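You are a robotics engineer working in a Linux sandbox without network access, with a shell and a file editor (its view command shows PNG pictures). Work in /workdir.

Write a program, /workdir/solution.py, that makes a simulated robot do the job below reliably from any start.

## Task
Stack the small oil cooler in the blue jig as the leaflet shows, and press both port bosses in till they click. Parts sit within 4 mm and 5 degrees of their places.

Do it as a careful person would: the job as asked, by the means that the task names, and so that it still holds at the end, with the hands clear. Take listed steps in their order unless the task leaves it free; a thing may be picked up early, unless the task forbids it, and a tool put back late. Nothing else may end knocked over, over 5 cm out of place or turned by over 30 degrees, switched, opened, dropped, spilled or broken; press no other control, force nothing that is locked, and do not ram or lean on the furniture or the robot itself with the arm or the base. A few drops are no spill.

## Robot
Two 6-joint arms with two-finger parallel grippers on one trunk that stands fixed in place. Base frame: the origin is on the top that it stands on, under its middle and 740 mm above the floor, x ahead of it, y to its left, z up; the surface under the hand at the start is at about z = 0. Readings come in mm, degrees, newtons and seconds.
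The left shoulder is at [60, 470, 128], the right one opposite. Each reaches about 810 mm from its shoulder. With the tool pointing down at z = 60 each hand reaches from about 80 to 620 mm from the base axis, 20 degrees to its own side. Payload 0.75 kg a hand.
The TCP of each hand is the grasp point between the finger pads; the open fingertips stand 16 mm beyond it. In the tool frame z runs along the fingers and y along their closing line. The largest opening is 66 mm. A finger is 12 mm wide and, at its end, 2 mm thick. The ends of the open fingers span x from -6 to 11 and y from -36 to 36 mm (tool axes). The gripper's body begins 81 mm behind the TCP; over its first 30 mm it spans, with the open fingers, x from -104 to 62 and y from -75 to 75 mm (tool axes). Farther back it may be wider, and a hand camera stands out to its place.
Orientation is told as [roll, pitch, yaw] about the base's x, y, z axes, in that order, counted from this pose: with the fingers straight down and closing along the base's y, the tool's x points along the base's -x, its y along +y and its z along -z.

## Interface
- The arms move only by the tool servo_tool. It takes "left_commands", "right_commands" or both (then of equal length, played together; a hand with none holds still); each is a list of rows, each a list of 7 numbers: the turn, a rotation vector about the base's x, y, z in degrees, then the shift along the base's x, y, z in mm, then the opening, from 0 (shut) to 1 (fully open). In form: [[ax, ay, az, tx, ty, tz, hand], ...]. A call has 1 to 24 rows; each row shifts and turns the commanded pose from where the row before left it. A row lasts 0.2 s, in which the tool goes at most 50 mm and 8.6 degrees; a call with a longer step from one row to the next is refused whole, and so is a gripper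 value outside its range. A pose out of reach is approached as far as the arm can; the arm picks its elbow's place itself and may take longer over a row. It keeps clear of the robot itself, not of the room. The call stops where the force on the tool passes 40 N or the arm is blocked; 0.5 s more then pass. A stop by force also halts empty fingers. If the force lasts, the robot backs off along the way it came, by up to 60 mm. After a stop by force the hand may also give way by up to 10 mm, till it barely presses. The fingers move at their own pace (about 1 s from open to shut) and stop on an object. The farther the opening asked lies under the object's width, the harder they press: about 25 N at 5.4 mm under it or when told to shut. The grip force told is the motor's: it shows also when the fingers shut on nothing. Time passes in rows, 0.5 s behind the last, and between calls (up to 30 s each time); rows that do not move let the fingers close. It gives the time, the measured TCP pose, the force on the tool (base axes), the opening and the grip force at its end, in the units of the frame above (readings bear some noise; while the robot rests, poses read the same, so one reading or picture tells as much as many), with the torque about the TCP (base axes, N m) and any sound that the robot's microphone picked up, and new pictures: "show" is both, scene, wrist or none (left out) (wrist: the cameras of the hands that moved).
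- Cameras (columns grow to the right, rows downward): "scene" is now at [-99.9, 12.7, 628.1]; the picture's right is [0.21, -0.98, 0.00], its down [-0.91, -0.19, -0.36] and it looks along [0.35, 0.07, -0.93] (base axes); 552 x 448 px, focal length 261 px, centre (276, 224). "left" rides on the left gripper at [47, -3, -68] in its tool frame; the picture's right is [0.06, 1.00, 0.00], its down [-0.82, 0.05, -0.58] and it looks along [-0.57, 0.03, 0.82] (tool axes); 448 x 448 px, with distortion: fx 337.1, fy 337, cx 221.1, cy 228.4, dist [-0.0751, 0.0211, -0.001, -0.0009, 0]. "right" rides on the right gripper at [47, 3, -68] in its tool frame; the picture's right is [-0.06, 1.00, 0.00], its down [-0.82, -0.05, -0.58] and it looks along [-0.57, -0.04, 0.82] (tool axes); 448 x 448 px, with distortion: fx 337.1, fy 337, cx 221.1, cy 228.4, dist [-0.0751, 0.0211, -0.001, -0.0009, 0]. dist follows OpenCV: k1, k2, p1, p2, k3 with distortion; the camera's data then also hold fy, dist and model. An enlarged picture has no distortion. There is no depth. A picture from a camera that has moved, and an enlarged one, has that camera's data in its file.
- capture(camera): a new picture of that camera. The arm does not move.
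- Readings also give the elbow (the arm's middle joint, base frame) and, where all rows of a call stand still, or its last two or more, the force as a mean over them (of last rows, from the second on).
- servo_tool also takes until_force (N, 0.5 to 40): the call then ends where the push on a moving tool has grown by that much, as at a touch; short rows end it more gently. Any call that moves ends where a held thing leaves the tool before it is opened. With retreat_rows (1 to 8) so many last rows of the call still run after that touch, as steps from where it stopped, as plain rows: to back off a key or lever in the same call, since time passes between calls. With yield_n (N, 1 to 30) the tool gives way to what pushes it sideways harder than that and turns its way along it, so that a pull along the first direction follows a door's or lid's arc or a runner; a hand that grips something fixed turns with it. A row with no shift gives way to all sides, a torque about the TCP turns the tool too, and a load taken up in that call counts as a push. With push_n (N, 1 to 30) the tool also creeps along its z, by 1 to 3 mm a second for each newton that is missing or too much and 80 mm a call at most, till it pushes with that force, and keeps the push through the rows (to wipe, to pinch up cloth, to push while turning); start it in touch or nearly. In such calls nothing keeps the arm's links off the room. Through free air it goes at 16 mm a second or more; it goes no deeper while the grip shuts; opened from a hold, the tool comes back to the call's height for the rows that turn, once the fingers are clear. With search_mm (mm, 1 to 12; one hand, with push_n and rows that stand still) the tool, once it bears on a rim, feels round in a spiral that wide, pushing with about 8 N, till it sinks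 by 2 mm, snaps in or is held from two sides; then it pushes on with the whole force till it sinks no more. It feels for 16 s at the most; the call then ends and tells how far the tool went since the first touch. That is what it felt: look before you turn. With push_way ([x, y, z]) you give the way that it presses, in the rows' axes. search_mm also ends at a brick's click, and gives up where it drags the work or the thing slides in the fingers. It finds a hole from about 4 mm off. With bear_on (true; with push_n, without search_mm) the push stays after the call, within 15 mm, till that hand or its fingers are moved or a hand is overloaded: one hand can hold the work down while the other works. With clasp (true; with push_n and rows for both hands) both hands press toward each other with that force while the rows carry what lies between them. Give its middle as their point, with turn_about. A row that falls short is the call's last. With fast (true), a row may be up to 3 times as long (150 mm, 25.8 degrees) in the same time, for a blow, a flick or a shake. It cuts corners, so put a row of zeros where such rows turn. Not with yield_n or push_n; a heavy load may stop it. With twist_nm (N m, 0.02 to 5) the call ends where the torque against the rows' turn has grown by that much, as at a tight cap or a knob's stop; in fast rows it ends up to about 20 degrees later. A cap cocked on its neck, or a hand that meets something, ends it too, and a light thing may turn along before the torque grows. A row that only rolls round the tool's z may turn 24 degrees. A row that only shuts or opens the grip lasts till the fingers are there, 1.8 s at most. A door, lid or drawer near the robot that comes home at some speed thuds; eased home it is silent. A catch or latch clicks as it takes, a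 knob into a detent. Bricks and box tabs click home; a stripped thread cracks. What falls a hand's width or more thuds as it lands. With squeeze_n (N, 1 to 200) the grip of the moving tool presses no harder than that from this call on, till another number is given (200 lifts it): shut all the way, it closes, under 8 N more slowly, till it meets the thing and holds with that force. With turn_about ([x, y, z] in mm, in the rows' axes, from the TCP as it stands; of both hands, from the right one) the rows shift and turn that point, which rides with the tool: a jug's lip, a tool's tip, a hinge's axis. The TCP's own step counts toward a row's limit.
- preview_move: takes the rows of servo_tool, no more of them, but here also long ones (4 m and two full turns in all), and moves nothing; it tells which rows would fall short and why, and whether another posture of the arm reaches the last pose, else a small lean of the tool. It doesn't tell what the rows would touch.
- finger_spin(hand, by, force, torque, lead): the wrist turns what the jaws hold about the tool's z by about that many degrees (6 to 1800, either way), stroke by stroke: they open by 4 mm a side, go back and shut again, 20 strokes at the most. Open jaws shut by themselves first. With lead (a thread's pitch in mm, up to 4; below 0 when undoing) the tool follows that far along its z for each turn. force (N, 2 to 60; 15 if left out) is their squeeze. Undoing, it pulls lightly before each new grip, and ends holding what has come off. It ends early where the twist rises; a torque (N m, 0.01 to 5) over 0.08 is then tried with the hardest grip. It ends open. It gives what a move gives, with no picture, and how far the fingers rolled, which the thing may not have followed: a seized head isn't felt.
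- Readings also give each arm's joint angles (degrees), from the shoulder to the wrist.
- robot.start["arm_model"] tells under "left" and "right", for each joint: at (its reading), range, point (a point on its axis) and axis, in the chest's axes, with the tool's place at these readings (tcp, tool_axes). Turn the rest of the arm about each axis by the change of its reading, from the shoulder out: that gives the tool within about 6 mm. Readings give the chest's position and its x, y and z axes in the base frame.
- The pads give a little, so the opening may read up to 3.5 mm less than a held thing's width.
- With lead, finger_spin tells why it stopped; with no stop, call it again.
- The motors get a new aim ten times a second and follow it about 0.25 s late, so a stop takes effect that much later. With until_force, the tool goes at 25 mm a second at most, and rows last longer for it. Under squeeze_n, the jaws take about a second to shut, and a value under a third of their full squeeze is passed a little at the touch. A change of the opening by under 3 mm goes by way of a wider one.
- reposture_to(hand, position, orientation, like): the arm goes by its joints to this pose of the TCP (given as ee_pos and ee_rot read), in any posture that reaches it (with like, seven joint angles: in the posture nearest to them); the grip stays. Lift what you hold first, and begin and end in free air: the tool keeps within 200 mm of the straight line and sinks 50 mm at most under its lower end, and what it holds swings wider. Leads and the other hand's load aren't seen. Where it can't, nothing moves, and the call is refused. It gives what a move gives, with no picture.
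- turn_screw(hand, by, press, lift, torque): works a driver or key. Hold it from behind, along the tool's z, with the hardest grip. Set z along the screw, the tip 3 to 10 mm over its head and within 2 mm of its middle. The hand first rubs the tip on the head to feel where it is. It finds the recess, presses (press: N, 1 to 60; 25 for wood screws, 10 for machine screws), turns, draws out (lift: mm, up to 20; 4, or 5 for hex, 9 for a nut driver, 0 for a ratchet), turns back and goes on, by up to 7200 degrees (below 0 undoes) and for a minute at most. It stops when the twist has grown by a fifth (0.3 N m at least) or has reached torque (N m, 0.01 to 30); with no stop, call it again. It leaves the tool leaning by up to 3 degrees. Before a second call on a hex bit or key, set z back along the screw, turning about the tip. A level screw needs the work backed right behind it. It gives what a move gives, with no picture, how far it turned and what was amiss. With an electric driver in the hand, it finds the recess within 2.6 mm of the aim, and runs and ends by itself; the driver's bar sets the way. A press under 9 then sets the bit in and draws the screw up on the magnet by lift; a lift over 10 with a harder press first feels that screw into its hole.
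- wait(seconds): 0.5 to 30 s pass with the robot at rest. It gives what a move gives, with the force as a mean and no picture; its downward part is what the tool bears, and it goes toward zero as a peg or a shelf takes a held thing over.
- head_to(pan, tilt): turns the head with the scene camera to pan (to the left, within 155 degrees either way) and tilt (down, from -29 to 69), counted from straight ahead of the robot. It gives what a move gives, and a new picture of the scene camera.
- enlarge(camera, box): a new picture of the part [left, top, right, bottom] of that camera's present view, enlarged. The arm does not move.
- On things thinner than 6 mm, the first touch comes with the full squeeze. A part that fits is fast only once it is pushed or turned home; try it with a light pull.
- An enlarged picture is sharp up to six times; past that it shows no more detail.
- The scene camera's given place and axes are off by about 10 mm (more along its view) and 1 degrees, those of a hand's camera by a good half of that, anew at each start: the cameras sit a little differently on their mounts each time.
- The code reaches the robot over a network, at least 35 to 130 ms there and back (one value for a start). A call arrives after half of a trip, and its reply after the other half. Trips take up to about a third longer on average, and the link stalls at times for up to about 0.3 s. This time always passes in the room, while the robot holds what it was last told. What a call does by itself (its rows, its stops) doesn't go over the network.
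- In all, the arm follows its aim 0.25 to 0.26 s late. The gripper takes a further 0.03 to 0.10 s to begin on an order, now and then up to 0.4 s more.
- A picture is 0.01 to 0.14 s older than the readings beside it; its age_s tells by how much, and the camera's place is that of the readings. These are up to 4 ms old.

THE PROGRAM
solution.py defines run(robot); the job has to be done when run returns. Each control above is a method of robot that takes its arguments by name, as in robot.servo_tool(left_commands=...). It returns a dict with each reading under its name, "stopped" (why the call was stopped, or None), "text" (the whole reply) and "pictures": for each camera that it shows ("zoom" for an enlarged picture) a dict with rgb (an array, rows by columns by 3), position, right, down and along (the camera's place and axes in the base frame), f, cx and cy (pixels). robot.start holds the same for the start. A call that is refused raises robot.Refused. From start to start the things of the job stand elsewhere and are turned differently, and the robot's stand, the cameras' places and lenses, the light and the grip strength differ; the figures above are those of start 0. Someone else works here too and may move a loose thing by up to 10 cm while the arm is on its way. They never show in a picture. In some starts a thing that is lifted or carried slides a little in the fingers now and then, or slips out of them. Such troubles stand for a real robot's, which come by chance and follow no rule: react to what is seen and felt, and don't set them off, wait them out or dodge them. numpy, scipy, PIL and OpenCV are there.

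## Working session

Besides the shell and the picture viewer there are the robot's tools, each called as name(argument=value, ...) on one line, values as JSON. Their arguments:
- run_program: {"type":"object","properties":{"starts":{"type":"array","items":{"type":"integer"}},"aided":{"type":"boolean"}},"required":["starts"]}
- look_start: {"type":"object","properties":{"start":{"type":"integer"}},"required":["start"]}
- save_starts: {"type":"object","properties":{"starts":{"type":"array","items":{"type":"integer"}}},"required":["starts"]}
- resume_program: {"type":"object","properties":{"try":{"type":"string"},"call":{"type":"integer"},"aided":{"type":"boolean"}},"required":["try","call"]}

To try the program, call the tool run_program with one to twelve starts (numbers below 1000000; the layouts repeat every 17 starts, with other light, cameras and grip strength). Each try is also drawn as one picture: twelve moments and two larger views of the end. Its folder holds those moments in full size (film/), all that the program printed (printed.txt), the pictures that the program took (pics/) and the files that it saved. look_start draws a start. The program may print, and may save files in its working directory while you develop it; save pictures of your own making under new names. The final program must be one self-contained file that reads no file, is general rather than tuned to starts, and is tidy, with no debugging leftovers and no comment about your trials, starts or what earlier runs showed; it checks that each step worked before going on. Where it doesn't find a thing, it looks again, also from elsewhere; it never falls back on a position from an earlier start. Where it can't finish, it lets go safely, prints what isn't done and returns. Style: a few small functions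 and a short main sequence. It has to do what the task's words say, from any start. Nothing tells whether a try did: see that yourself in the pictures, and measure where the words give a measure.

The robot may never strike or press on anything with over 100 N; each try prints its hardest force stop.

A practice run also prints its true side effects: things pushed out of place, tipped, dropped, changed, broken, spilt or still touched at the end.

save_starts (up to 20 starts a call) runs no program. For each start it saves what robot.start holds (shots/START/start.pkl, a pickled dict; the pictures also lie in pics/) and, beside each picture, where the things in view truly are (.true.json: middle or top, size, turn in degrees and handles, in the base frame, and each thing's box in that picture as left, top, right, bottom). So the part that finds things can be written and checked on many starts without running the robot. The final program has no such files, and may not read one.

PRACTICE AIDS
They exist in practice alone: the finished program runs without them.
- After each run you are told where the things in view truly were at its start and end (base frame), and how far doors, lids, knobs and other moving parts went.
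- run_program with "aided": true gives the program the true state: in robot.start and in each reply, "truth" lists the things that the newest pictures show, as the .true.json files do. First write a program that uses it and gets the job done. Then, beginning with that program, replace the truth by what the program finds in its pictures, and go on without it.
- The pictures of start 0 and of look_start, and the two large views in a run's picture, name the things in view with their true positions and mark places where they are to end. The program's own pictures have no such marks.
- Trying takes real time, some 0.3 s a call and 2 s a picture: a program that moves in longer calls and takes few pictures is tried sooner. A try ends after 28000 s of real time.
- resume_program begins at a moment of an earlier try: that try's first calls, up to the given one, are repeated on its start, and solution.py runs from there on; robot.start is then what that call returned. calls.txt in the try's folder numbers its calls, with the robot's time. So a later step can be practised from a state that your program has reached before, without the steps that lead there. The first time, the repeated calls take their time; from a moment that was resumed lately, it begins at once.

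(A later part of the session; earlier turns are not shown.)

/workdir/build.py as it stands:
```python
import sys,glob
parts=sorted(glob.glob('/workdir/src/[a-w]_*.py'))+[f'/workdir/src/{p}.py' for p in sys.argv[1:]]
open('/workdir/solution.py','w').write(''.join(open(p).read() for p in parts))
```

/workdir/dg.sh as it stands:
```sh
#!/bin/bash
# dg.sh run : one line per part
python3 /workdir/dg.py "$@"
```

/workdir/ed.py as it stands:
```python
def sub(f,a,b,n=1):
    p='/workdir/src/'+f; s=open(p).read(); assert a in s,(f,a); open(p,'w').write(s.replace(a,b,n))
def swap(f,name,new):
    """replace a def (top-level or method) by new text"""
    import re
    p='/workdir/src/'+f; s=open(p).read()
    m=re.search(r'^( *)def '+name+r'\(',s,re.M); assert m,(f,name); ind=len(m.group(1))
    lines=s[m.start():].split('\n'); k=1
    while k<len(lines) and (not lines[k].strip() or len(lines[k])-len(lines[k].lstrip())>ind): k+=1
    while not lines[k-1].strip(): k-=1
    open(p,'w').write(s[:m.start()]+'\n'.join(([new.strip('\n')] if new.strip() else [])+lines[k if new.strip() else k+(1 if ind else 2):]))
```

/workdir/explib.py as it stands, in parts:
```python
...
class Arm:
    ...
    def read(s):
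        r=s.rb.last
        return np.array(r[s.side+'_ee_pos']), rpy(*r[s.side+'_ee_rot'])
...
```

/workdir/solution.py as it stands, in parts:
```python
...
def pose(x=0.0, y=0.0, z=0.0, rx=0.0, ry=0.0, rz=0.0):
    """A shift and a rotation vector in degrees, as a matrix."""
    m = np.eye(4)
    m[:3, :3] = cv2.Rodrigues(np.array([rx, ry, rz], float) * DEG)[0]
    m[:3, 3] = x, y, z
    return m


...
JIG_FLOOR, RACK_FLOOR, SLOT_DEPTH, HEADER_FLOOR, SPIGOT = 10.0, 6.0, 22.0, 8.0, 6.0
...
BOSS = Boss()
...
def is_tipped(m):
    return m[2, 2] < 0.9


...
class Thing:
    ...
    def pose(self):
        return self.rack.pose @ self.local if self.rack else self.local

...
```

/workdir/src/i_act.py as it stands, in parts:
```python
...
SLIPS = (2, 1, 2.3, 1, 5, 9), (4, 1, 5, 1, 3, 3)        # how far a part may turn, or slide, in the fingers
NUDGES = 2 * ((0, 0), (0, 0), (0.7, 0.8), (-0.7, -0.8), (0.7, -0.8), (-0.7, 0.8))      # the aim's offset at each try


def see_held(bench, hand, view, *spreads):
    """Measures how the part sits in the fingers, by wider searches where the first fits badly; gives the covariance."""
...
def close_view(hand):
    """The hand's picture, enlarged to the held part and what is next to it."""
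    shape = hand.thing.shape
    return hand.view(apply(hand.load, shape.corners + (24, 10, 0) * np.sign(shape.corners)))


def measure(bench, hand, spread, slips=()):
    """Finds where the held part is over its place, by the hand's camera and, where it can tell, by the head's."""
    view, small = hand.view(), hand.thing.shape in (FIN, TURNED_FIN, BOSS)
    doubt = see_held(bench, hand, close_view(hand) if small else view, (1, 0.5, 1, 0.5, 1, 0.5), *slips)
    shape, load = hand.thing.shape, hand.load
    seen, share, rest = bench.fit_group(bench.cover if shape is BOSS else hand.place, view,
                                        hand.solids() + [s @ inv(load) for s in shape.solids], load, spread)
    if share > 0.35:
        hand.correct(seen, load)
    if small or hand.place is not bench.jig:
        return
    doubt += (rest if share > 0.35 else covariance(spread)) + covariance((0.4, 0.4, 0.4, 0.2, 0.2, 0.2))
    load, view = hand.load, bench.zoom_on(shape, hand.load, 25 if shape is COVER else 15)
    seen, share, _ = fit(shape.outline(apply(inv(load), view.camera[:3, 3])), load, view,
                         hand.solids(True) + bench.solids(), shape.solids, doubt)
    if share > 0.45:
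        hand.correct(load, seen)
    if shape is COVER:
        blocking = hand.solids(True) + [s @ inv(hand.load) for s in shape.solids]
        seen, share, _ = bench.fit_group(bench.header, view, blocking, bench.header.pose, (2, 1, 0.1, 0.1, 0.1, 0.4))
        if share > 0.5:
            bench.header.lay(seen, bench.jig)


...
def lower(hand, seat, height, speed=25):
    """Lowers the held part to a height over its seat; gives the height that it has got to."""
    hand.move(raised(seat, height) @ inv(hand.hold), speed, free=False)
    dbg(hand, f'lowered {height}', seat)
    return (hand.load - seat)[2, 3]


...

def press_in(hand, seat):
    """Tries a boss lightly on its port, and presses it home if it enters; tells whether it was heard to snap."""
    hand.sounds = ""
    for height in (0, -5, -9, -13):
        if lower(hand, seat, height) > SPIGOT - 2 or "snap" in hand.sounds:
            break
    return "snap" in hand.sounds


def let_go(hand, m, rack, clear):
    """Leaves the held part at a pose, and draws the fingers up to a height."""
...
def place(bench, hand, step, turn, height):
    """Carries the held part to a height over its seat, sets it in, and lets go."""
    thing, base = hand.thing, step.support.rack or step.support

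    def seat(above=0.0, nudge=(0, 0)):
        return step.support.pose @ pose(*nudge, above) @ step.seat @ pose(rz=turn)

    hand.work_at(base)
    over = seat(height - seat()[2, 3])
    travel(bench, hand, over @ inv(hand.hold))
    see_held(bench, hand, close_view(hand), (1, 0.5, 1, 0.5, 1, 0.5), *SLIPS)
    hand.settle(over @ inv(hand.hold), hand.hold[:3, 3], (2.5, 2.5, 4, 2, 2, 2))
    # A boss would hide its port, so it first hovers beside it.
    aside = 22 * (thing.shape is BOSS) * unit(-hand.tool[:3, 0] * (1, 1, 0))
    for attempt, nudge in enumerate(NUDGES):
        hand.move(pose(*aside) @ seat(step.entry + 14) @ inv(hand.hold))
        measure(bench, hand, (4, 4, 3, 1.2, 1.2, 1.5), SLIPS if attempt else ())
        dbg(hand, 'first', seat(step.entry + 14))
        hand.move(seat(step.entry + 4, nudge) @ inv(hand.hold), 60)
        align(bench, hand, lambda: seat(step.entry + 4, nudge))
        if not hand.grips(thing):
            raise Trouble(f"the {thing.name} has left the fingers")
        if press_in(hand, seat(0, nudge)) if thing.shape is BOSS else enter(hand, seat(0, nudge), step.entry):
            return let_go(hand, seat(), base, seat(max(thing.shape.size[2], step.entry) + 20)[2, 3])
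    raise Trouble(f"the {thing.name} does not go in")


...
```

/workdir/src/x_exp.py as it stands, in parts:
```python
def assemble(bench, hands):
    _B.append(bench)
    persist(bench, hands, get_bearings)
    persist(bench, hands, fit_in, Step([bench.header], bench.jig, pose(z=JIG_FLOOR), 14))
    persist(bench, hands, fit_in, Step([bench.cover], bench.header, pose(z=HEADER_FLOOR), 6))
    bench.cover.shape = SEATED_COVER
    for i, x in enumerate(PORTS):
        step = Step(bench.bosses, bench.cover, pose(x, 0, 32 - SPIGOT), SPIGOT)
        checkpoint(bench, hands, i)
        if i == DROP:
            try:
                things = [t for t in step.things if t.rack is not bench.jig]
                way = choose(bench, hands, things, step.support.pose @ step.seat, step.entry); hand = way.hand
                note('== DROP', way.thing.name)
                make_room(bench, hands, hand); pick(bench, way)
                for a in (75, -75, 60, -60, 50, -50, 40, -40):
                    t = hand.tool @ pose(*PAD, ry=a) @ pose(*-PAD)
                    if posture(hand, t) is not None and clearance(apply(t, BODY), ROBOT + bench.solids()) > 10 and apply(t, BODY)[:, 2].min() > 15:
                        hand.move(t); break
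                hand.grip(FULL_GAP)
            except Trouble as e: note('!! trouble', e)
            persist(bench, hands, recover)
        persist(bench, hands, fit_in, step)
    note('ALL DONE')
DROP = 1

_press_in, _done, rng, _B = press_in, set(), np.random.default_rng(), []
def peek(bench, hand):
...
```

```bash
cd /workdir; cp -r src src_old5; grep -h "PECK " runs/029_*/log.txt runs/030_*/log.txt | cut -c1-230 | head -70
```

```text
143 PECK [0.3 0. ] [-0.2 -0.5  8.2] [ 2.1  0.   7.8 -0.5] [1.4, -5.1, 9.1] seen [ 2.6  0.2  7.7 -1.7] 0.7 [5.1 0.9 7.8] [3.3 1.  7.2] [3.  1.  7.1] [0.2 0.4 7. ] 
152 PECK [0.8 0.4] [0.9 0.9 8.2] [ 2.8  1.2  7.  -0.7] [1.1, -5.8, 5.5] seen [ 4.   1.   7.2 -4.6] 0.79 [2.9 1.3 7.2] [3.3 1.  7. ] [2.6 1.  6.9] [1.1 0.6 7.2] 
163 PECK [ 0.2 -0.2] [ 0.5 -0.3 11. ] [-0.   0.7  6.7 -0.3] [1.2, -4.3, 10.8] seen [ 2.3  0.5  6.9 -4.4] 0.55 [-0.1  0.6  6.9] [0.3 0.7 6.6] [-0.4  0.5  5.9] [-0.6 -0.   6.3] 
172 PECK [0.8 0.6] [0.3 0.9 7.9] [ 0.6  0.5  6.5 -0.6] [0.4, -7.5, 7.0] seen [ 2.4  0.5  6.7 -6.2] 0.69 [1.1 0.9 6.6] [0.4 1.  6.7] [-1.   0.6  6.3] [-1.5  0.7  5.8] 
183 PECK [-0.3 -0.2] [0.  0.9 7.2] [ 0.7  0.9  6.1 -0.5] [-1.0, 3.6, 4.3] seen [ 3.2  0.4  6.7 -6.2] 0.54 [1.4 0.2 6.6] [2.  0.3 6.5] [2.1 0.6 6.8] [2.2 0.3 6.7] 
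194 PECK [-0.8  0.6] [0.2 0.8 9.1] [ 0.4  0.9  6.2 -0.5] [-0.1, 4.0, 4.1] seen [ 3.   0.4  6.7 -6.2] 0.55 [-0.2  0.7  6.9] [1.2 0.9 6.3] [-0.6  0.7  5.9] [-1.2  0.5  5.9] 
205 PECK [0.4 0.1] [0.5 0.3 9.6] [ 1.   0.6  5.9 -0.1] [0.5, -1.5, 9.6] seen [ 2.7 -0.1  6.3 -6.3] 0.69 [1.3 0.6 6.2] [1.5 0.7 6. ] [ 0.1 -0.3  6.2] [ 0.2 -0.5  6.2] 
212 PECK [-0.8  0.3] [-1.1 -0.2  8.1] [-2.3 -0.1  3.8  0.3] [0.6, -4.2, 6.3] seen [-1.3 -0.4  4.3 -3.7] 0.92 
221 PECK [-0.3 -0.2] [-0.5  0.1  9.9] [-0.8  0.1  6.2 -0.2] [-0.4, 1.6, 1.7] seen [ 2.4 -0.2  6.8 -6.3] 0.58 [ 0.6 -0.2  7.7] [ 0.1 -0.3  6.4] [-0.  -0.2  6.2] [-1.2 -0.8  6.6] 
381 PECK [-0.3  0.3] [-0.   1.3  8.3] [-1.5  0.4  2.7  0.3] [-0.3, -0.7, 0.6] seen [-1.3  0.9  1.3  0.4] 0.85 
392 PECK [ 1.4 -1.4] [ 0.5 -0.3  8.3] [ 3.2  0.1  6.6 -0.5] [1.3, -0.5, 8.9] seen [ 4.5  0.4  5.8 -0.3] 0.77 [ 3.9 -0.4  6.8] [ 3.8 -0.5  6.6] [ 3.2 -0.5  6.5] [ 2.8 -0.8  6.5] 
400 PECK [-0.5  0.2] [-0.6 -0.3  8.3] [ 0.1  0.8  5.5 -0.4] [-1.0, -0.8, 1.6] seen [ 0.5  1.3  4.2 -1. ] 0.62 [-0.1  0.4  3.6] 
411 PECK [1.1 0.4] [0.7 0.4 8.5] [ 4.4  0.2  6.5 -0.6] [-0.6, -1.2, 7.8] seen [ 4.5  0.3  5.2 -1.2] 0.73 [4.8 0.2 6.4] [4.8 0.2 6.5] [4.5 0.2 6.4] [4.2 0.2 6.4] 
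420 PECK [ 1.1 -1.4] [ 1.  -1.2  8.2] [ 3.8 -1.2  6.5 -0.6] [0.2, -1.6, 4.5] seen [ 4.5 -0.8  4.9 -1.2] 0.75 [ 3.9 -1.3  6.5] [ 3.9 -1.4  6.4] [ 4.4 -1.4  6.4] [ 4.3 -1.5  6.5] 
426 PECK [-0.3  0.9] [-0.2  0.8  9.6] [0.3 0.7 2.4 0.1] [0.5, -2.4, 0.9] seen [ 0.7  1.   1.  -0.6] 0.85 
433 PECK [-0.3  0.4] [ 0.3 -0.5  9.3] [-0.3 -0.1  3.3 -0. ] [0.8, -1.3, 0.0] seen [ 0.2  0.4  1.7 -0.6] 0.85 
440 PECK [ 0.2 -0.4] [ 0.1 -0.7  9.1] [ 0.3 -0.1  4.2 -0.2] [-0.4, 1.5, 0.0] seen [ 0.8  0.5  2.8 -0.9] 0.75 
447 PECK [-0.4  0.5] [-0.5  1.   9.8] [ 0.2  1.2  2.1 -0.1] [-0.1, -1.9, 1.8] seen [ 0.7  1.4  0.6 -0.8] 0.85 
174 PECK [0.3 0.8] [ 0.8  1.1 10.1] [ 0.3  0.4  5.3 -0.2] [0.4, -3.2, 2.8] seen [ 1.3  0.4  5.3 -0.3] 0.53 [0.9 0.9 7. ] [0.2 0.4 3.3] 
183 PECK [-1.2 -0.5] [-1.7 -0.3  8.5] [-0.6 -0.1  5.  -0.2] [0.6, -0.6, 0.0] seen [-0.5 -0.4  4.9 -0.3] 0.81 [-0.8 -0.5  5.6] [-1.3 -0.3  2.2] snap
133 PECK [0.3 0.5] [ 0.3  1.9 10.6] [ 1.1 -0.4  7.1 -0.4] [1.9, -5.8, 4.1] seen [ 1.5 -0.3  6.4 -0.6] 0.78 [ 2.1 -0.9 10. ] [ 1.6 -0.7  7.1] [-1.8 -0.3  6.2] [ 0.7 -0.9  7.5] 
144 PECK [ 1.3 -0.3] [ 0.7 -0.5  9.5] [ 2.3 -0.9  6.9 -0.4] [0.8, -5.2, 11.6] seen [ 2.1 -0.6  6.4 -0.6] 0.8 [ 1.9 -0.7  7.2] [ 2.4 -0.2  7. ] [ 2.  -0.3  7. ] [ 2.  -0.5  6.8] 
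153 PECK [-0.8 -0.3] [ 0.6 -0.6 12.5] [-1.7  0.   5.5 -0.1] [-0.3, 5.3, -0.3] seen [-1.5 -0.2  4.8 -0.4] 0.9 [-0.1 -0.3  5.6] [-1.1 -0.3  2.6] 
163 PECK [-0.2 -0.5] [ 1.2 -0.4 10.5] [ 1.5 -1.   7.1 -0.6] [-0.9, 5.5, 1.3] seen [ 1.3 -0.5  6.6 -0.8] 0.8 [ 2.1 -1.2  7.1] [ 0.7 -0.9  7.6] [-0.9 -0.6  2.5] 
170 PECK [ 0.4 -0.4] [ 0.6 -0.9  8.5] [ 1.7 -0.7  5.  -0.3] [0.5, -2.5, 1.4] seen [ 2.1 -0.6  4.1 -0.6] 0.59 [ 1.8 -0.4  4.7] 
176 PECK [0.2 0.2] [0.2 0.5 9.9] [ 0.3 -0.6  3.   0. ] [-0.1, -4.9, 2.4] seen [ 0.4 -0.5  2.4  0.3] 0.83 
182 PECK [-0.4  0.4] [-0.5  0.8  8.9] [-0.4 -1.1  4.7 -0.1] [-0.3, -4.2, 1.5] seen [-0.2 -0.9  3.9  0.3] 0.7 
188 PECK [-0.6 -1. ] [-0.7 -1.1  8.4] [ 0.4 -1.3  4.4 -0.4] [1.3, -1.6, 0.7] seen [ 1.1 -0.9  4.  -0.1] 0.56 
195 PECK [0.1 0.6] [0.1 0.2 9. ] [ 0.4 -0.8  2.5 -0.1] [-0.6, 5.9, -0.5] seen [ 0.5 -0.7  2.2  0.2] 0.86 
263 PECK [ 0.2 -0.7] [-0.3 -1.1  8.7] [-1.4 -0.6  2.1  0.2] [-0.2, 0.6, 1.5] seen [-0.7 -0.1  1.6 -0.6] 0.93 snap
138 PECK [0.6 0.8] [ 0.3  0.9 10. ] [ 1.4  0.9  7.7 -0.3] [0.3, -0.9, 8.5] seen [ 3.2  0.8  6.4 -0.6] 0.55 [1.7 0.7 7.7] [2.  0.6 7.6] [2.1 0.4 7.6] [1.8 0.2 7.8] 
149 PECK [0.6 0.3] [0.3 0.7 9.3] [ 1.   0.1  7.3 -0.5] [0.7, -1.8, 10.2] seen [ 2.3 -0.4  7.4 -1.1] 0.51 [ 3.2 -0.9  7.3] [ 3.  -0.8  7. ] [ 1.  -0.9  6.4] [ 1.  -0.9  6.6] 
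158 PECK [ 0.5 -0.7] [ 0.4 -0.4  9. ] [ 1.2 -0.8  6.4 -0.2] [0.0, 0.1, 7.7] seen [ 3.6 -0.3  5.2 -4.5] 0.55 [ 1.3 -1.   6.5] [ 1.5 -0.9  6.4] [ 1.4 -0.8  6.5] [ 1.4 -0.9  6.5] 
168 PECK [-0.1 -0.1] [ 0.5 -0.3  9.1] [ 0.3 -0.4  6.3 -0.2] [0.9, -3.7, 10.2] seen [ 2.7 -0.6  6.1 -4.4] 0.48 [ 0.8 -0.6  6.5] [ 1.  -0.7  6.4] [ 0.5 -0.8  6.3] [ 0.4 -0.9  6.5] 
179 PECK [ 0.4 -0.7] [ 0.1 -0.5  8.7] [ 1.3 -0.3  6.6 -0.5] [0.4, -3.1, 10.6] seen [ 3.1 -0.6  6.8 -5.1] 0.55 [ 2.5 -0.9  6.5] [ 2.9 -1.   6.4] [ 2.8 -1.2  6.2] [ 2.9 -1.5  6.6] 
186 PECK [-1.  -0.8] [-0.6 -1.1  9. ] [-1.9 -0.5  3.3  0.2] [-0.7, 3.2, -0.8] seen [-0.2 -0.5  3.4 -4.5] 0.82 
195 PECK [0.3 0.2] [0.  0.  9.6] [-0.3  0.4  6.1  0. ] [-0.7, 0.1, 8.0] seen [ 1.4  0.6  5.8 -4.6] 0.73 [ 1.1 -0.2  6.3] [ 1.  -0.1  6. ] [-0.6 -0.3  5.4] [-0.5 -0.3  5.8] 
206 PECK [-0.3  1.2] [-1.8  0.3  9.4] [-0.5  0.8  5.9 -0.2] [-1.5, -1.1, 5.0] seen [ 0.2  0.8  6.2 -3.7] 0.83 [0.4 0.3 6.1] [0.7 0.1 5.8] [-0.1 -0.4  5.5] [-0.2 -0.5  5.8] 
216 PECK [-0.2  0.7] [-0.   0.4  8. ] [ 0.3  0.1  5.8 -0.3] [-0.6, 0.3, 4.3] seen [ 2.  -0.1  5.9 -4.8] 0.59 [ 2.5 -0.9  6.4] [ 2.4 -0.7  6.1] [ 1.6 -0.9  5.9] [ 0.8 -0.9  5.9] 
```

```bash
cd /workdir; cat > tmp/e.py <<'E'
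from ed import *
swap('i_act.py','press_in','''
def press_in(hand, seat):
    """Feels lightly for a boss's port, and presses it home once it has entered; tells whether it was heard to snap."""
    hand.sounds = ""
    if any(lower(hand, seat @ pose(-back), 2.5) < SPIGOT - 0.7 for back in (0, 1.2, 2.4)):
        for height in (0, -5, -9, -13):
            if "snap" in hand.sounds or lower(hand, seat, height) > SPIGOT - 2:
                break
    return "snap" in hand.sounds
''')
sub('i_act.py','''        return step.support.pose @ pose(*nudge, above) @ step.seat @ pose(rz=turn)
''','''        return step.support.pose @ step.seat @ pose(rz=turn) @ pose(*nudge, above)
''')
sub('i_act.py','''    for attempt, nudge in enumerate(NUDGES):
''','''    for attempt, nudge in enumerate(NUDGES - SKID * (thing.shape is BOSS)):
''')
sub('i_act.py','''NUDGES = 2 * ((0, 0), (0, 0), (0.7, 0.8), (-0.7, -0.8), (0.7, -0.8), (-0.7, 0.8))      # the aim's offset at each try
''','''NUDGES = np.array(2 * [(0, 0), (0, 0), (-0.7, -0.8), (0.7, 0.8), (-0.7, 0.8), (0.7, -0.8)])     # the aim's offset at each try
SKID = np.array([0.8, 0])       # how far the soft arm gives, away from its camera, as a boss touches down
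''')
sub('i_act.py','''    doubt = see_held(bench, hand, close_view(hand) if small else view, (1, 0.5, 1, 0.5, 1, 0.5), *slips)
''','''    steady = (1.5, 0.5, 1.5, 0.5, 3, 0.5) if slips and hand.thing.shape is BOSS else (1, 0.5, 1, 0.5, 1, 0.5)
    doubt = see_held(bench, hand, close_view(hand) if small else view, steady, *slips)
''')
s=open('src/x_exp.py').read()
s=s[:s.index('_press_in, _done')]+'_B = []\n'
s=s.replace("        if i == DROP:\n","        if i == DROP and not any(is_tipped(t.pose) for t in step.things):\n").replace("DROP = 1","DROP = None")
open('src/x_exp.py','w').write(s)
E
PYTHONPATH=. python3 tmp/e.py; python3 build.py x_exp x_dbg; python3 -c "import ast;ast.parse(open('solution.py').read())"
```

```text
(no output)
```

run_program(starts=[13,1,0,2,3,4,6,8], aided=true)

```text
start 13: the program ran to its end; ended at 285 s after 186 calls; force stops 0; side effects: none; picture: runs/031_start13/film.png
truly, at the start (base frame, mm): lower tank middle [47.0, 171.0, 15.0], turned -78.0 degrees; flat tube middle [174.0, 221.0, 64.0], turned -60.0 degrees; flat tube middle [189.0, 195.0, 64.0], turned -60.0 degrees; flat tube middle [204.0, 169.0, 64.0], turned -60.0 degrees; flat tube middle [219.0, 143.0, 64.0], turned -60.0 degrees; flat tube middle [234.0, 117.0, 64.0], turned -60.0 degrees; flat tube middle [249.0, 91.0, 64.0], turned -60.0 degrees; side plate middle [160.0, 245.0, 64.0], turned -60.0 degrees; side plate middle [265.0, 63.0, 64.0], turned -60.0 degrees; fin strip middle [225.0, -254.0, 46.0], turned -85.0 degrees; fin strip middle [227.0, -284.0, 46.0], turned -85.0 degrees; fin strip middle [230.0, -313.0, 46.0], turned -85.0 degrees; fin strip middle [232.0, -343.0, 46.0], turned -85.0 degrees; fin strip middle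 [235.0, -373.0, 46.0], turned -85.0 degrees; fin strip middle [237.0, -403.0, 46.0], turned -85.0 degrees; fin strip middle [240.0, -433.0, 46.0], turned -85.0 degrees
truly, at the end (base frame, mm): lower tank middle [47.0, 171.0, 15.0], turned -78.0 degrees; flat tube middle [174.0, 221.0, 64.0], turned -60.0 degrees; flat tube middle [189.0, 195.0, 64.0], turned -60.0 degrees; flat tube middle [204.0, 169.0, 64.0], turned -60.0 degrees; flat tube middle [219.0, 143.0, 64.0], turned -60.0 degrees; flat tube middle [234.0, 117.0, 64.0], turned -60.0 degrees; flat tube middle [249.0, 91.0, 64.0], turned -60.0 degrees; side plate middle [160.0, 245.0, 64.0], turned -60.0 degrees; side plate middle [265.0, 63.0, 64.0], turned -60.0 degrees; fin strip middle [225.0, -254.0, 46.0], turned -85.0 degrees; fin strip middle [227.0, -284.0, 46.0], turned -85.0 degrees; fin strip middle [230.0, -313.0, 46.0], turned -85.0 degrees; fin strip middle [232.0, -343.0, 46.0], turned -85.0 degrees; fin strip middle [235.0, -373.0, 46.0], turned -85.0 degrees; fin strip middle [237.0, -403.0, 46.0], turned -85.0 degrees; fin strip middle [240.0, -433.0, 46.0], turned -85.0 degrees

start 1: the program ran to its end; ended at 303 s after 205 calls; force stops 0; side effects: none; picture: runs/031_start1/film.png
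truly, at the start (base frame, mm): lower tank middle [185.0, 330.0, 15.0], turned 83.0 degrees; flat tube middle [315.0, 312.0, 64.0], turned -97.0 degrees; flat tube middle [311.0, 282.0, 64.0], turned -97.0 degrees; flat tube middle [308.0, 252.0, 64.0], turned -97.0 degrees; flat tube middle [304.0, 223.0, 64.0], turned -97.0 degrees; flat tube middle [301.0, 193.0, 64.0], turned -97.0 degrees; flat tube middle [298.0, 163.0, 64.0], turned -97.0 degrees; side plate middle [318.0, 340.0, 64.0], turned -97.0 degrees; side plate middle [294.0, 131.0, 64.0], turned -97.0 degrees; fin strip middle [312.0, -209.0, 46.0], turned -92.0 degrees; fin strip middle [311.0, -239.0, 46.0], turned -92.0 degrees; fin strip middle [310.0, -269.0, 46.0], turned -92.0 degrees; fin strip middle [308.0, -299.0, 46.0], turned -92.0 degrees; fin strip middle [307.0, -329.0, 46.0], turned -92.0 degrees; fin strip middle [306.0, -359.0, 46.0], turned -92.0 degrees; fin strip middle [305.0, -389.0, 46.0], turned -92.0 degrees
truly, at the end (base frame, mm): lower tank middle [185.0, 330.0, 15.0], turned 83.0 degrees; flat tube middle [315.0, 312.0, 64.0], turned -97.0 degrees; flat tube middle [311.0, 282.0, 64.0], turned -97.0 degrees; flat tube middle [308.0, 252.0, 64.0], turned -97.0 degrees; flat tube middle [304.0, 223.0, 64.0], turned -97.0 degrees; flat tube middle [301.0, 193.0, 64.0], turned -97.0 degrees; flat tube middle [298.0, 163.0, 64.0], turned -97.0 degrees; side plate middle [318.0, 340.0, 64.0], turned -97.0 degrees; side plate middle [294.0, 131.0, 64.0], turned -97.0 degrees; fin strip middle [312.0, -209.0, 46.0], turned -92.0 degrees; fin strip middle [311.0, -239.0, 46.0], turned -92.0 degrees; fin strip middle [310.0, -269.0, 46.0], turned -92.0 degrees; fin strip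 middle [308.0, -299.0, 46.0], turned -92.0 degrees; fin strip middle [307.0, -329.0, 46.0], turned -92.0 degrees; fin strip middle [306.0, -359.0, 46.0], turned -92.0 degrees; fin strip middle [305.0, -389.0, 46.0], turned -92.0 degrees

start 0: the program ran to its end; ended at 606 s after 447 calls; force stops 0; side effects: none; picture: runs/031_start0/film.png
truly, at the start (base frame, mm): lower tank middle [97.0, 307.0, 15.0], turned 78.0 degrees; flat tube middle [250.0, 270.0, 64.0], turned -75.0 degrees; flat tube middle [258.0, 241.0, 64.0], turned -75.0 degrees; flat tube middle [266.0, 212.0, 64.0], turned -75.0 degrees; flat tube middle [274.0, 183.0, 64.0], turned -75.0 degrees; flat tube middle [281.0, 154.0, 64.0], turned -75.0 degrees; flat tube middle [289.0, 125.0, 64.0], turned -75.0 degrees; side plate middle [243.0, 297.0, 64.0], turned -75.0 degrees; side plate middle [297.0, 94.0, 64.0], turned -75.0 degrees; fin strip middle [293.0, -88.0, 46.0], turned -90.0 degrees; fin strip middle [293.0, -118.0, 46.0], turned -90.0 degrees; fin strip middle [293.0, -148.0, 46.0], turned -90.0 degrees; fin strip middle [293.0, -178.0, 46.0], turned -90.0 degrees; fin strip middle [293.0, -208.0, 46.0], turned -90.0 degrees; fin strip middle [293.0, -238.0, 46.0], turned -90.0 degrees; fin strip middle [293.0, -268.0, 46.0], turned -90.0 degrees
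truly, at the end (base frame, mm): lower tank middle [97.0, 307.0, 15.0], turned 78.0 degrees; flat tube middle [250.0, 270.0, 64.0], turned -75.0 degrees; flat tube middle [258.0, 241.0, 64.0], turned -75.0 degrees; flat tube middle [266.0, 212.0, 64.0], turned -75.0 degrees; flat tube middle [274.0, 183.0, 64.0], turned -75.0 degrees; flat tube middle [281.0, 154.0, 64.0], turned -75.0 degrees; flat tube middle [289.0, 125.0, 64.0], turned -75.0 degrees; side plate middle [243.0, 297.0, 64.0], turned -75.0 degrees; side plate middle [297.0, 94.0, 64.0], turned -75.0 degrees; fin strip middle [293.0, -88.0, 46.0], turned -90.0 degrees; fin strip middle [293.0, -118.0, 46.0], turned -90.0 degrees; fin strip middle [293.0, -148.0, 46.0], turned -90.0 degrees; fin strip middle [293.0, -178.0, 46.0], turned -90.0 degrees; fin strip middle [293.0, -208.0, 46.0], turned -90.0 degrees; fin strip middle [293.0, -238.0, 46.0], turned -90.0 degrees; fin strip middle [293.0, -268.0, 46.0], turned -90.0 degrees

start 2: the program ran to its end; ended at 289 s after 183 calls; force stops 0; side effects: none; picture: runs/031_start2/film.png
truly, at the start (base frame, mm): lower tank middle [13.0, 155.0, 15.0], turned 177.0 degrees; flat tube middle [160.0, 310.0, 64.0], turned -90.0 degrees; flat tube middle [160.0, 280.0, 64.0], turned -90.0 degrees; flat tube middle [160.0, 250.0, 64.0], turned -90.0 degrees; flat tube middle [161.0, 220.0, 64.0], turned -90.0 degrees; flat tube middle [161.0, 190.0, 64.0], turned -90.0 degrees; flat tube middle [161.0, 160.0, 64.0], turned -90.0 degrees; side plate middle [160.0, 338.0, 64.0], turned -90.0 degrees; side plate middle [161.0, 128.0, 64.0], turned -90.0 degrees; fin strip middle [215.0, -284.0, 46.0], turned -93.0 degrees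; fin strip middle [213.0, -314.0, 46.0], turned -93.0 degrees; fin strip middle [212.0, -344.0, 46.0], turned -93.0 degrees; fin strip middle [210.0, -374.0, 46.0], turned -93.0 degrees; fin strip middle [209.0, -404.0, 46.0], turned -93.0 degrees; fin strip middle [207.0, -434.0, 46.0], turned -93.0 degrees; fin strip middle [205.0, -464.0, 46.0], turned -93.0 degrees
truly, at the end (base frame, mm): lower tank middle [13.0, 155.0, 15.0], turned 177.0 degrees; flat tube middle [160.0, 310.0, 64.0], turned -90.0 degrees; flat tube middle [160.0, 280.0, 64.0], turned -90.0 degrees; flat tube middle [160.0, 250.0, 64.0], turned -90.0 degrees; flat tube middle [161.0, 220.0, 64.0], turned -90.0 degrees; flat tube middle [161.0, 190.0, 64.0], turned -90.0 degrees; flat tube middle [161.0, 160.0, 64.0], turned -90.0 degrees; side plate middle [160.0, 338.0, 64.0], turned -90.0 degrees; side plate middle [161.0, 128.0, 64.0], turned -90.0 degrees; fin strip middle [215.0, -284.0, 46.0], turned -93.0 degrees; fin strip middle [213.0, -314.0, 46.0], turned -93.0 degrees; fin strip middle [212.0, -344.0, 46.0], turned -93.0 degrees; fin strip middle [210.0, -374.0, 46.0], turned -93.0 degrees; fin strip middle [209.0, -404.0, 46.0], turned -93.0 degrees; fin strip middle [207.0, -434.0, 46.0], turned -93.0 degrees; fin strip middle [205.0, -464.0, 46.0], turned -93.0 degrees

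start 3: the program ran to its end; ended at 223 s after 163 calls; force stops 0; side effects: none; picture: runs/031_start3/film.png
truly, at the start (base frame, mm): lower tank middle [56.0, 172.0, 15.0], turned -119.0 degrees; flat tube middle [260.0, 310.0, 64.0], turned -81.0 degrees; flat tube middle [265.0, 280.0, 64.0], turned -81.0 degrees; flat tube middle [270.0, 250.0, 64.0], turned -81.0 degrees; flat tube middle [275.0, 221.0, 64.0], turned -81.0 degrees; flat tube middle [279.0, 191.0, 64.0], turned -81.0 degrees; flat tube middle [284.0, 161.0, 64.0], turned -81.0 degrees; side plate middle [256.0, 337.0, 64.0], turned -81.0 degrees; side plate middle [289.0, 130.0, 64.0], turned -81.0 degrees; fin strip middle [248.0, -191.0, 46.0], turned -88.0 degrees; fin strip middle [249.0, -221.0, 46.0], turned -88.0 degrees; fin strip middle [250.0, -251.0, 46.0], turned -88.0 degrees; fin strip middle [251.0, -281.0, 46.0], turned -88.0 degrees; fin strip middle [253.0, -311.0, 46.0], turned -88.0 degrees; fin strip middle [254.0, -341.0, 46.0], turned -88.0 degrees; fin strip middle [255.0, -371.0, 46.0], turned -88.0 degrees
truly, at the end (base frame, mm): lower tank middle [56.0, 172.0, 15.0], turned -119.0 degrees; flat tube middle [260.0, 310.0, 64.0], turned -81.0 degrees; flat tube middle [265.0, 280.0, 64.0], turned -81.0 degrees; flat tube middle [270.0, 250.0, 64.0], turned -81.0 degrees; flat tube middle [275.0, 221.0, 64.0], turned -81.0 degrees; flat tube middle [279.0, 191.0, 64.0], turned -81.0 degrees; flat tube middle [284.0, 161.0, 64.0], turned -81.0 degrees; side plate middle [256.0, 337.0, 64.0], turned -81.0 degrees; side plate middle [289.0, 130.0, 64.0], turned -81.0 degrees; fin strip middle [248.0, -191.0, 46.0], turned -88.0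 degrees; fin strip middle [249.0, -221.0, 46.0], turned -88.0 degrees; fin strip middle [250.0, -251.0, 46.0], turned -88.0 degrees; fin strip middle [251.0, -281.0, 46.0], turned -88.0 degrees; fin strip middle [253.0, -311.0, 46.0], turned -88.0 degrees; fin strip middle [254.0, -341.0, 46.0], turned -88.0 degrees; fin strip middle [255.0, -371.0, 46.0], turned -88.0 degrees
Not finished: the left arm did not get there: out of reach. Not in place: lower tank, boss 1, boss 2, tube 1, tube 2, tube 3, tube 4, tube 5, tube 6, side plate 1, side plate 2, fin strip 1, fin strip 2, fin strip 3, fin strip 4, fin strip 5, fin strip 6, fin strip 7.
The hands are not parked: the left arm did not get there: out of reach.

start 4: the program ran to its end; ended at 301 s after 189 calls; force stops 0; side effects: none; picture: runs/031_start4/film.png
truly, at the start (base frame, mm): lower tank middle [47.0, 275.0, 15.0], turned -92.0 degrees; flat tube middle [214.0, 340.0, 64.0], turned -93.0 degrees; flat tube middle [212.0, 310.0, 64.0], turned -93.0 degrees; flat tube middle [211.0, 280.0, 64.0], turned -93.0 degrees; flat tube middle [209.0, 250.0, 64.0], turned -93.0 degrees; flat tube middle [208.0, 220.0, 64.0], turned -93.0 degrees; flat tube middle [207.0, 190.0, 64.0], turned -93.0 degrees; side plate middle [215.0, 368.0, 64.0], turned -93.0 degrees; side plate middle [205.0, 158.0, 64.0], turned -93.0 degrees; fin strip middle [178.0, -243.0, 46.0], turned -78.0 degrees; fin strip middle [185.0, -272.0, 46.0], turned -78.0 degrees; fin strip middle [191.0, -301.0, 46.0], turned -78.0 degrees; fin strip middle [197.0, -331.0, 46.0], turned -78.0 degrees; fin strip middle [204.0, -360.0, 46.0], turned -78.0 degrees; fin strip middle [210.0, -389.0, 46.0], turned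 -78.0 degrees; fin strip middle [217.0, -419.0, 46.0], turned -78.0 degrees
truly, at the end (base frame, mm): lower tank middle [47.0, 275.0, 15.0], turned -92.0 degrees; flat tube middle [214.0, 340.0, 64.0], turned -93.0 degrees; flat tube middle [212.0, 310.0, 64.0], turned -93.0 degrees; flat tube middle [211.0, 280.0, 64.0], turned -93.0 degrees; flat tube middle [209.0, 250.0, 64.0], turned -93.0 degrees; flat tube middle [208.0, 220.0, 64.0], turned -93.0 degrees; flat tube middle [207.0, 190.0, 64.0], turned -93.0 degrees; side plate middle [215.0, 368.0, 64.0], turned -93.0 degrees; side plate middle [205.0, 158.0, 64.0], turned -93.0 degrees; fin strip middle [178.0, -243.0, 46.0], turned -78.0 degrees; fin strip middle [185.0, -272.0, 46.0], turned -78.0 degrees; fin strip middle [191.0, -301.0, 46.0], turned -78.0 degrees; fin strip middle [197.0, -331.0, 46.0], turned -78.0 degrees; fin strip middle [204.0, -360.0, 46.0], turned -78.0 degrees; fin strip middle [210.0, -389.0, 46.0], turned -78.0 degrees; fin strip middle [217.0, -419.0, 46.0], turned -78.0 degrees

start 6: the program ran to its end; ended at 312 s after 200 calls; force stops 0; side effects: none; picture: runs/031_start6/film.png
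truly, at the start (base frame, mm): lower tank middle [85.0, 286.0, 15.0], turned -84.0 degrees; flat tube middle [249.0, 332.0, 64.0], turned -103.0 degrees; flat tube middle [243.0, 303.0, 64.0], turned -103.0 degrees; flat tube middle [236.0, 274.0, 64.0], turned -103.0 degrees; flat tube middle [229.0, 244.0, 64.0], turned -103.0 degrees; flat tube middle [223.0, 215.0, 64.0], turned -103.0 degrees; flat tube middle [216.0, 186.0, 64.0], turned -103.0 degrees; side plate middle [255.0, 359.0, 64.0], turned -103.0 degrees; side plate middle [209.0, 155.0, 64.0], turned -103.0 degrees; fin strip middle [227.0, -201.0, 46.0], turned -98.0 degrees; fin strip middle [223.0, -230.0, 46.0], turned -98.0 degrees; fin strip middle [219.0, -260.0, 46.0], turned -98.0 degrees; fin strip middle [215.0, -290.0, 46.0], turned -98.0 degrees; fin strip middle [211.0, -320.0, 46.0], turned -98.0 degrees; fin strip middle [207.0, -349.0, 46.0], turned -98.0 degrees; fin strip middle [203.0, -379.0, 46.0], turned -98.0 degrees
truly, at the end (base frame, mm): lower tank middle [85.0, 286.0, 15.0], turned -84.0 degrees; flat tube middle [249.0, 332.0, 64.0], turned -103.0 degrees; flat tube middle [243.0, 303.0, 64.0], turned -103.0 degrees; flat tube middle [236.0, 274.0, 64.0], turned -103.0 degrees; flat tube middle [229.0, 244.0, 64.0], turned -103.0 degrees; flat tube middle [223.0, 215.0, 64.0], turned -103.0 degrees; flat tube middle [216.0, 186.0, 64.0], turned -103.0 degrees; side plate middle [255.0, 359.0, 64.0], turned -103.0 degrees; side plate middle [209.0, 155.0, 64.0], turned -103.0 degrees; fin strip middle [227.0, -201.0, 46.0], turned -98.0 degrees; fin strip middle [223.0, -230.0, 46.0], turned -98.0 degrees; fin strip middle [219.0, -260.0, 46.0], turned -98.0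 degrees; fin strip middle [215.0, -290.0, 46.0], turned -98.0 degrees; fin strip middle [211.0, -320.0, 46.0], turned -98.0 degrees; fin strip middle [207.0, -349.0, 46.0], turned -98.0 degrees; fin strip middle [203.0, -379.0, 46.0], turned -98.0 degrees

start 8: the program ran to its end; ended at 275 s after 196 calls; force stops 0; side effects: none; picture: runs/031_start8/film.png
truly, at the start (base frame, mm): lower tank middle [82.0, 213.0, 15.0], turned -21.0 degrees; flat tube middle [304.0, 291.0, 64.0], turned -92.0 degrees; flat tube middle [303.0, 261.0, 64.0], turned -92.0 degrees; flat tube middle [302.0, 231.0, 64.0], turned -92.0 degrees; flat tube middle [301.0, 202.0, 64.0], turned -92.0 degrees; flat tube middle [299.0, 172.0, 64.0], turned -92.0 degrees; flat tube middle [298.0, 142.0, 64.0], turned -92.0 degrees; side plate middle [305.0, 319.0, 64.0], turned -92.0 degrees; side plate middle [297.0, 110.0, 64.0], turned -92.0 degrees; fin strip middle [317.0, -162.0, 46.0], turned -93.0 degrees; fin strip middle [316.0, -192.0, 46.0], turned -93.0 degrees; fin strip middle [314.0, -222.0, 46.0], turned -93.0 degrees; fin strip middle [313.0, -252.0, 46.0], turned -93.0 degrees; fin strip middle [311.0, -282.0, 46.0], turned -93.0 degrees; fin strip middle [310.0, -312.0, 46.0], turned -93.0 degrees; fin strip middle [308.0, -342.0, 46.0], turned -93.0 degrees
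truly, at the end (base frame, mm): lower tank middle [82.0, 213.0, 15.0], turned -21.0 degrees; flat tube middle [304.0, 291.0, 64.0], turned -92.0 degrees; flat tube middle [303.0, 261.0, 64.0], turned -92.0 degrees; flat tube middle [302.0, 231.0, 64.0], turned -92.0 degrees; flat tube middle [301.0, 202.0, 64.0], turned -92.0 degrees; flat tube middle [299.0, 172.0, 64.0], turned -92.0 degrees; flat tube middle [298.0, 142.0, 64.0], turned -92.0 degrees; side plate middle [305.0, 319.0, 64.0], turned -92.0 degrees; side plate middle [297.0, 110.0, 64.0], turned -92.0 degrees; fin strip middle [317.0, -162.0, 46.0], turned -93.0 degrees; fin strip middle [316.0, -192.0, 46.0], turned -93.0 degrees; fin strip middle [314.0, -222.0, 46.0], turned -93.0 degrees; fin strip middle [313.0, -252.0, 46.0], turned -93.0 degrees; fin strip middle [311.0, -282.0, 46.0], turned -93.0 degrees; fin strip middle [310.0, -312.0, 46.0], turned -93.0 degrees; fin strip middle [308.0, -342.0, 46.0], turned -93.0 degrees
```

```bash
cd /workdir; ./dg.sh 031
```

```text
031_start0 headerR0 upperR0 
   !!74 stopped in row 10 (right hand): the held thing left the tool; the commanded pose is now the measured one 
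   !!74 trouble the right arm did not get there: stopped in row 10 (right hand): the held thing left the tool; the com 
   84 recovered [array([103.5, 296.2,  77.6]), array([  27.8, -208.7,   70.5]), array([ 25.1, 115.9,  -0. ]), array([207.5, 480.7,  -0.3])] upperR0x2 boss1L0 snap boss2L-20x12 
   !!369 trouble the boss 2 does not go in 
   392 recovered [array([103.5, 296.2,  77.7]), array([217.4, 480.1,  -0.1])] boss2L-10 snap 440 ALL DONE 447 cpu 61
031_start1 headerR0 upperR-10 boss1L0x3 snap boss2L-20 snap 198 ALL DONE 205 cpu 37
031_start2 headerR0 upperR0 boss1L10 snap boss2L0 snap 176 ALL DONE 183 cpu 38
031_start3 headerR0 upperR10 
   !!73 trouble the right hand does not see the upper tank where it was 
   83 recovered [array([ 59.6, 162.1,  60.6]), array([   4.1, -244.7,   96.8]), array([199.5, 437.7,  -0.2]), array([171.9, 378.2,   0. ])] upperR0x3 boss1L-10 
   !!150 left hand out of reach, approached as far as the arm can: row 8 (row 8: the arm would meet the robot's body; s 
   !!150 trouble the left arm did not get there: out of reach 
   !!152 left hand out of reach, approached as far as the arm can: row 1 (row 1: the arm would meet the robot's body; s 
   !!152 trouble the left arm did not get there: out of reach 
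   !!154 left hand out of reach, approached as far as the arm can: row 1 (row 1: the arm would meet the robot's body; s 
   !!154 trouble the left arm did not get there: out of reach 
   !!156 left hand out of reach, approached as far as the arm can: row 1 (row 1: the arm would meet the robot's body; s 
   !!156 trouble the left arm did not get there: out of reach 
   !!158 left hand out of reach, approached as far as the arm can: row 1 (row 1: the arm would meet the robot's body; s 
   !!158 trouble the left arm did not get there: out of reach 
   !!160 left hand out of reach, approached as far as the arm can: row 1 (row 1: the arm would meet the robot's body; s 163 cpu 42
031_start4 headerR-10 upperR0 boss2L-10 snap boss1L0 snap 182 ALL DONE 189 cpu 38
031_start6 headerR0 upperR0 boss2R10 snap boss1L0 
   !!142 trouble the left hand does not see the boss 1 where it was 
   151 recovered [array([ 75. , 286. ,  97.4]), array([-22.7, 322.7,  -0.4])] boss1L0 snap 193 ALL DONE 200 cpu 48
031_start8 headerR0 upperR0x2 boss1L0 snap boss2L-10 snap 189 ALL DONE 196 cpu 39
031_start13 headerR10 upperR0 boss2L10 snap boss1L0 snap 179 ALL DONE 186 cpu 41
```

```bash
cd /workdir; awk '/== boss 2 left -20/{f=1} f' runs/031_start0/log.txt | head -64 | cut -c1-190 | sed 's/fix \[.*//'
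```

```text
208 == boss 2 left -20.0 [ 0.  0. 17.] 0 200 86.0
212   fit059 visit 0.88 [ 2.6  3.6 13.4 -0.3  0.4 -0. ] 
216   fit060 fit_group 0.92 [ 1.6 -1.2 -8.9 -0.1  0.1 -0.5] [0.3 0.2 1.9 1.  1.  1.8]
220 gripped t 312.6 gap 25.0 F [2.5, 0.4, -1.1] 
221 lifted t 315.2 gap 25.0 F [0.7, 0.4, -2.2] 
222   fit061 see_held 0.9 [-0.6 -0.3 -2.   0.   0.3 -0. ] [0.4 0.3 1.2 1.  2.4 1. ]
226   fit062 see_held 0.67 [ 0.   0.  -0.2 -0.   0.   0. ] [0.3 0.2 0.9 0.5 1.  0.5]
226   fit063 see_held 0.69 [ 0.   0.  -0.7 -0.   0.8 -0.1] [0.5 0.3 1.4 1.  4.3 4.9]
226   fit064 see_held 0.67 [ 0.1  0.1 -0.6  0.   0.1  0.2] [0.4 0.3 1.7 1.  2.9 2.8]
231   fit065 see_held 0.64 [-0.1  0.1 -0.  -0.   0.   0. ] [0.3 0.3 0.9 0.5 1.  0.5]
231   fit066 fit_group 0.85 [ 0.9  1.2 -1.   0.1 -0.1  0.1] [0.5 0.4 1.5 1.2 1.1 0.4]
231 first t 328.3 gap 25.0 F [1.6, -5.2, 3.0] err [22.6 -1.3  2.  -0.1 -0.2 -0. ] 
238   fit067 see_held 0.67 [ 0.1  0.   0.  -0.   0.  -0. ] [0.3 0.3 0.9 0.5 1.  0.5]
238   fit068 fit_group 0.92 [ 0.1  0.2 -0.   0.   0.  -0. ] [1.1 0.5 0.9 0.4 0.4 0.3]
238 hover t 335.9 gap 25.0 F [-1.9, 4.2, -2.1] err [ 0.1 -0.6  0.3 -0.2 -0.4  0.1] 
239 lowered 2.5 t 337.9 gap 25.0 F [0.0, 0.3, 7.3] err [ 1.3  0.3  7.9  0.  -0.6 -0.1] 
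240 lowered 2.5 t 339.5 gap 25.0 F [1.2, -5.0, 9.7] err [ 1.1  0.   6.5 -0.  -0.3 -0.1] 
241 lowered 2.5 t 341.3 gap 24.9 F [0.3, -2.8, 7.6] err [-1.1 -0.   4.1 -0.1  0.1 -0.1] 
242 lowered 0 t 343.0 gap 24.9 F [-1.8, 9.8, 2.0] err [ 0.8 -0.4  5.9 -0.2 -0.6 -0.2] 
245   fit069 see_held 0.78 [-0.8 -0.   0.   0.  -0.4 -0. ] [0.3 0.2 1.1 0.5 2.9 0.5]
245   fit070 fit_group 0.87 [-0.2  0.  -0.5  0.1 -0.   0. ] [0.6 0.5 1.6 1.2 1.2 0.4]
245 first t 345.0 gap 24.9 F [-2.7, 9.3, -2.9] err [21.8 -1.3  4.1  0.  -0.8 -0. ] 
250   fit071 see_held 0.85 [-0. -0.  0.  0. -0. -0.] [0.3 0.2 0.8 0.5 1.  0.5]
250   fit072 fit_group 0.92 [ 0.1  0.2  0.1  0.   0.  -0. ] [1.1 0.5 0.9 0.4 0.4 0.3]
250 hover t 350.5 gap 24.9 F [0.2, 0.1, -1.4] err [-0.4  0.5 -0.7 -0.   0.1 -0.3] 
251 lowered 2.5 t 352.3 gap 24.9 F [-0.3, -4.9, 7.9] err [-0.2 -0.4  6.2 -0.2  0.   0.1] 
252 lowered 2.5 t 354.2 gap 24.9 F [1.0, -6.3, 2.1] err [ 0.4 -0.1  6.4 -0.1 -0.4  0.1] 
253 lowered 2.5 t 355.6 gap 24.9 F [0.2, -3.4, 8.6] err [ 0.3 -0.7  5.1 -0.  -0.3 -0. ] 
254 lowered 0 t 357.2 gap 24.9 F [-3.8, 11.8, 1.4] err [ 0.3 -0.1  6.1  0.1 -0.5 -0.2] 
257   fit073 see_held 0.82 [-0.1  0.   0.  -0.  -0.2 -0. ] [0.3 0.2 1.1 0.5 2.9 0.5]
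257   fit074 fit_group 0.91 [ 0.1  0.  -0.2  0.1  0.  -0.2] [0.6 0.5 1.5 1.2 1.2 0.4]
257 first t 359.2 gap 24.9 F [-1.7, 9.0, -1.1] err [21.   0.8  2.5  0.1 -0.3  0.5] 
262   fit075 see_held 0.86 [-0. -0. -0.  0. -0. -0.] [0.3 0.2 0.8 0.5 1.  0.5]
262   fit076 fit_group 0.92 [ 0.1  0.4  0.1  0.  -0.   0. ] [1.1 0.5 0.9 0.4 0.4 0.3]
262 hover t 364.9 gap 24.9 F [-0.2, -1.0, -0.9] err [-0.9 -0.3 -0.6  0.   0.3 -0.1] 
263 lowered 2.5 t 366.8 gap 24.9 F [1.1, -5.7, 9.8] err [-1.5  0.1  5.2 -0.1  0.1  0.2] 
264 lowered 0 t 368.4 gap 24.9 F [-2.4, 9.0, 6.3] err [-1.7  0.2  5.1 -0.1  0.1 -0.3] 
267   fit077 see_held 0.8 [ 0.1  0.  -0.1 -0.  -0.2 -0. ] [0.3 0.2 1.1 0.5 2.9 0.5]
267   fit078 fit_group 0.91 [-0.  -0.3 -0.   0.1  0.   0. ] [0.6 0.4 1.5 1.2 1.2 0.4]
267 first t 370.4 gap 24.9 F [-2.5, 7.5, -1.7] err [21.   1.1  1.5  0.2 -0.2  0.1] 
271   fit079 see_held 0.85 [-0. -0. -0.  0. -0. -0.] [0.3 0.2 0.8 0.5 1.  0.5]
271   fit080 fit_group 0.91 [ 0.1  0.2  0.   0.   0.  -0. ] [1.1 0.5 0.9 0.4 0.4 0.3]
271 hover t 374.3 gap 24.9 F [-0.9, 2.8, -1.9] err [ 0.1  0.4  0.8  0.3  0.  -0.1] 
272 lowered 2.5 t 376.2 gap 24.9 F [-0.7, -2.3, 7.3] err [ 1.1 -0.3  7.  -0.2  0.1 -0. ] 
273 lowered 2.5 t 378.3 gap 24.9 F [-0.2, -2.5, 2.2] err [ 1.3 -1.   6.3 -0.2 -0.5 -0.1] 
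274 lowered 2.5 t 380.1 gap 25.0 F [-0.7, 1.5, 7.2] err [-1.2 -0.9  3.5 -0.2  0.1  0.1] 
275 lowered 0 t 381.9 gap 25.0 F [-2.3, 4.1, 5.7] err [-2.7 -0.9  4.1 -0.3  0.2 -0.2] 
278   fit081 see_held 0.8 [-0.6  0.1 -0.2 -0.   0.1  0. ] [0.4 0.2 1.1 0.5 2.9 0.5]
278   fit082 fit_group 0.9 [-0.1 -0.  -0.   0.1  0.  -0.1] [0.5 0.4 1.5 1.2 1.2 0.4]
278 first t 383.9 gap 25.0 F [-1.1, -0.1, 0.1] err [21.2  0.3 -1.3 -0.1  0.3  0.4] 
281   fit083 see_held 0.77 [-0.  0. -0.  0.  0. -0.] [0.3 0.2 0.9 0.5 1.  0.5]
281   fit084 fit_group 0.92 [ 0.1  0.4  0.   0.  -0.  -0. ] [1.1 0.5 0.9 0.4 0.4 0.3]
281 hover t 386.7 gap 25.0 F [2.2, -6.8, 0.0] err [ 0.6 -0.1 -1.   0.  -0.1 -0.1] 
282 lowered 2.5 t 388.7 gap 25.0 F [-1.2, 2.9, -0.2] err [ 0.4 -0.4  5.3 -0.1 -0.1  0. ] 
283 lowered 0 t 390.3 gap 25.0 F [-0.2, -3.3, 10.5] err [ 0.1 -1.1  4.6 -0.3 -0.1 -0.1] 
286   fit085 see_held 0.8 [-0.   0.  -0.   0.   0.1 -0. ] [0.3 0.2 1.1 0.5 2.9 0.5]
286   fit086 fit_group 0.89 [-0.2 -0.   0.1  0.1  0.   0. ] [0.5 0.4 1.5 1.2 1.1 0.4]
286 first t 392.3 gap 25.0 F [-0.2, -1.1, 2.2] err [22.   0.7 -0.9 -0.   0.2  0.1] 
291   fit087 see_held 0.78 [-0. -0. -0.  0.  0. -0.] [0.3 0.2 0.9 0.5 1.  0.5]
291   fit088 fit_group 0.91 [ 0.1  0.2  0.   0.   0.  -0. ] [1.1 0.5 0.9 0.4 0.4 0.3]
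291 hover t 397.6 gap 25.0 F [-2.5, 6.9, -1.7] err [ 0.3  0.3  0.5  0.2  0.1 -0.1] 
292 lowered 2.5 t 400.1 gap 25.0 F [2.5, -3.9, 8.9] err [-0.8  0.3  4.9  0.2  0.2 -0.1] 
293 lowered 0 t 402.0 gap 25.0 F [0.4, -1.7, 10.9] err [-2.   0.3  4.3 -0.1  0.3 -0.2] 
296   fit089 see_held 0.8 [-0.  -0.   0.   0.   0.1 -0. ] [0.3 0.2 1.1 0.5 2.9 0.5]
```

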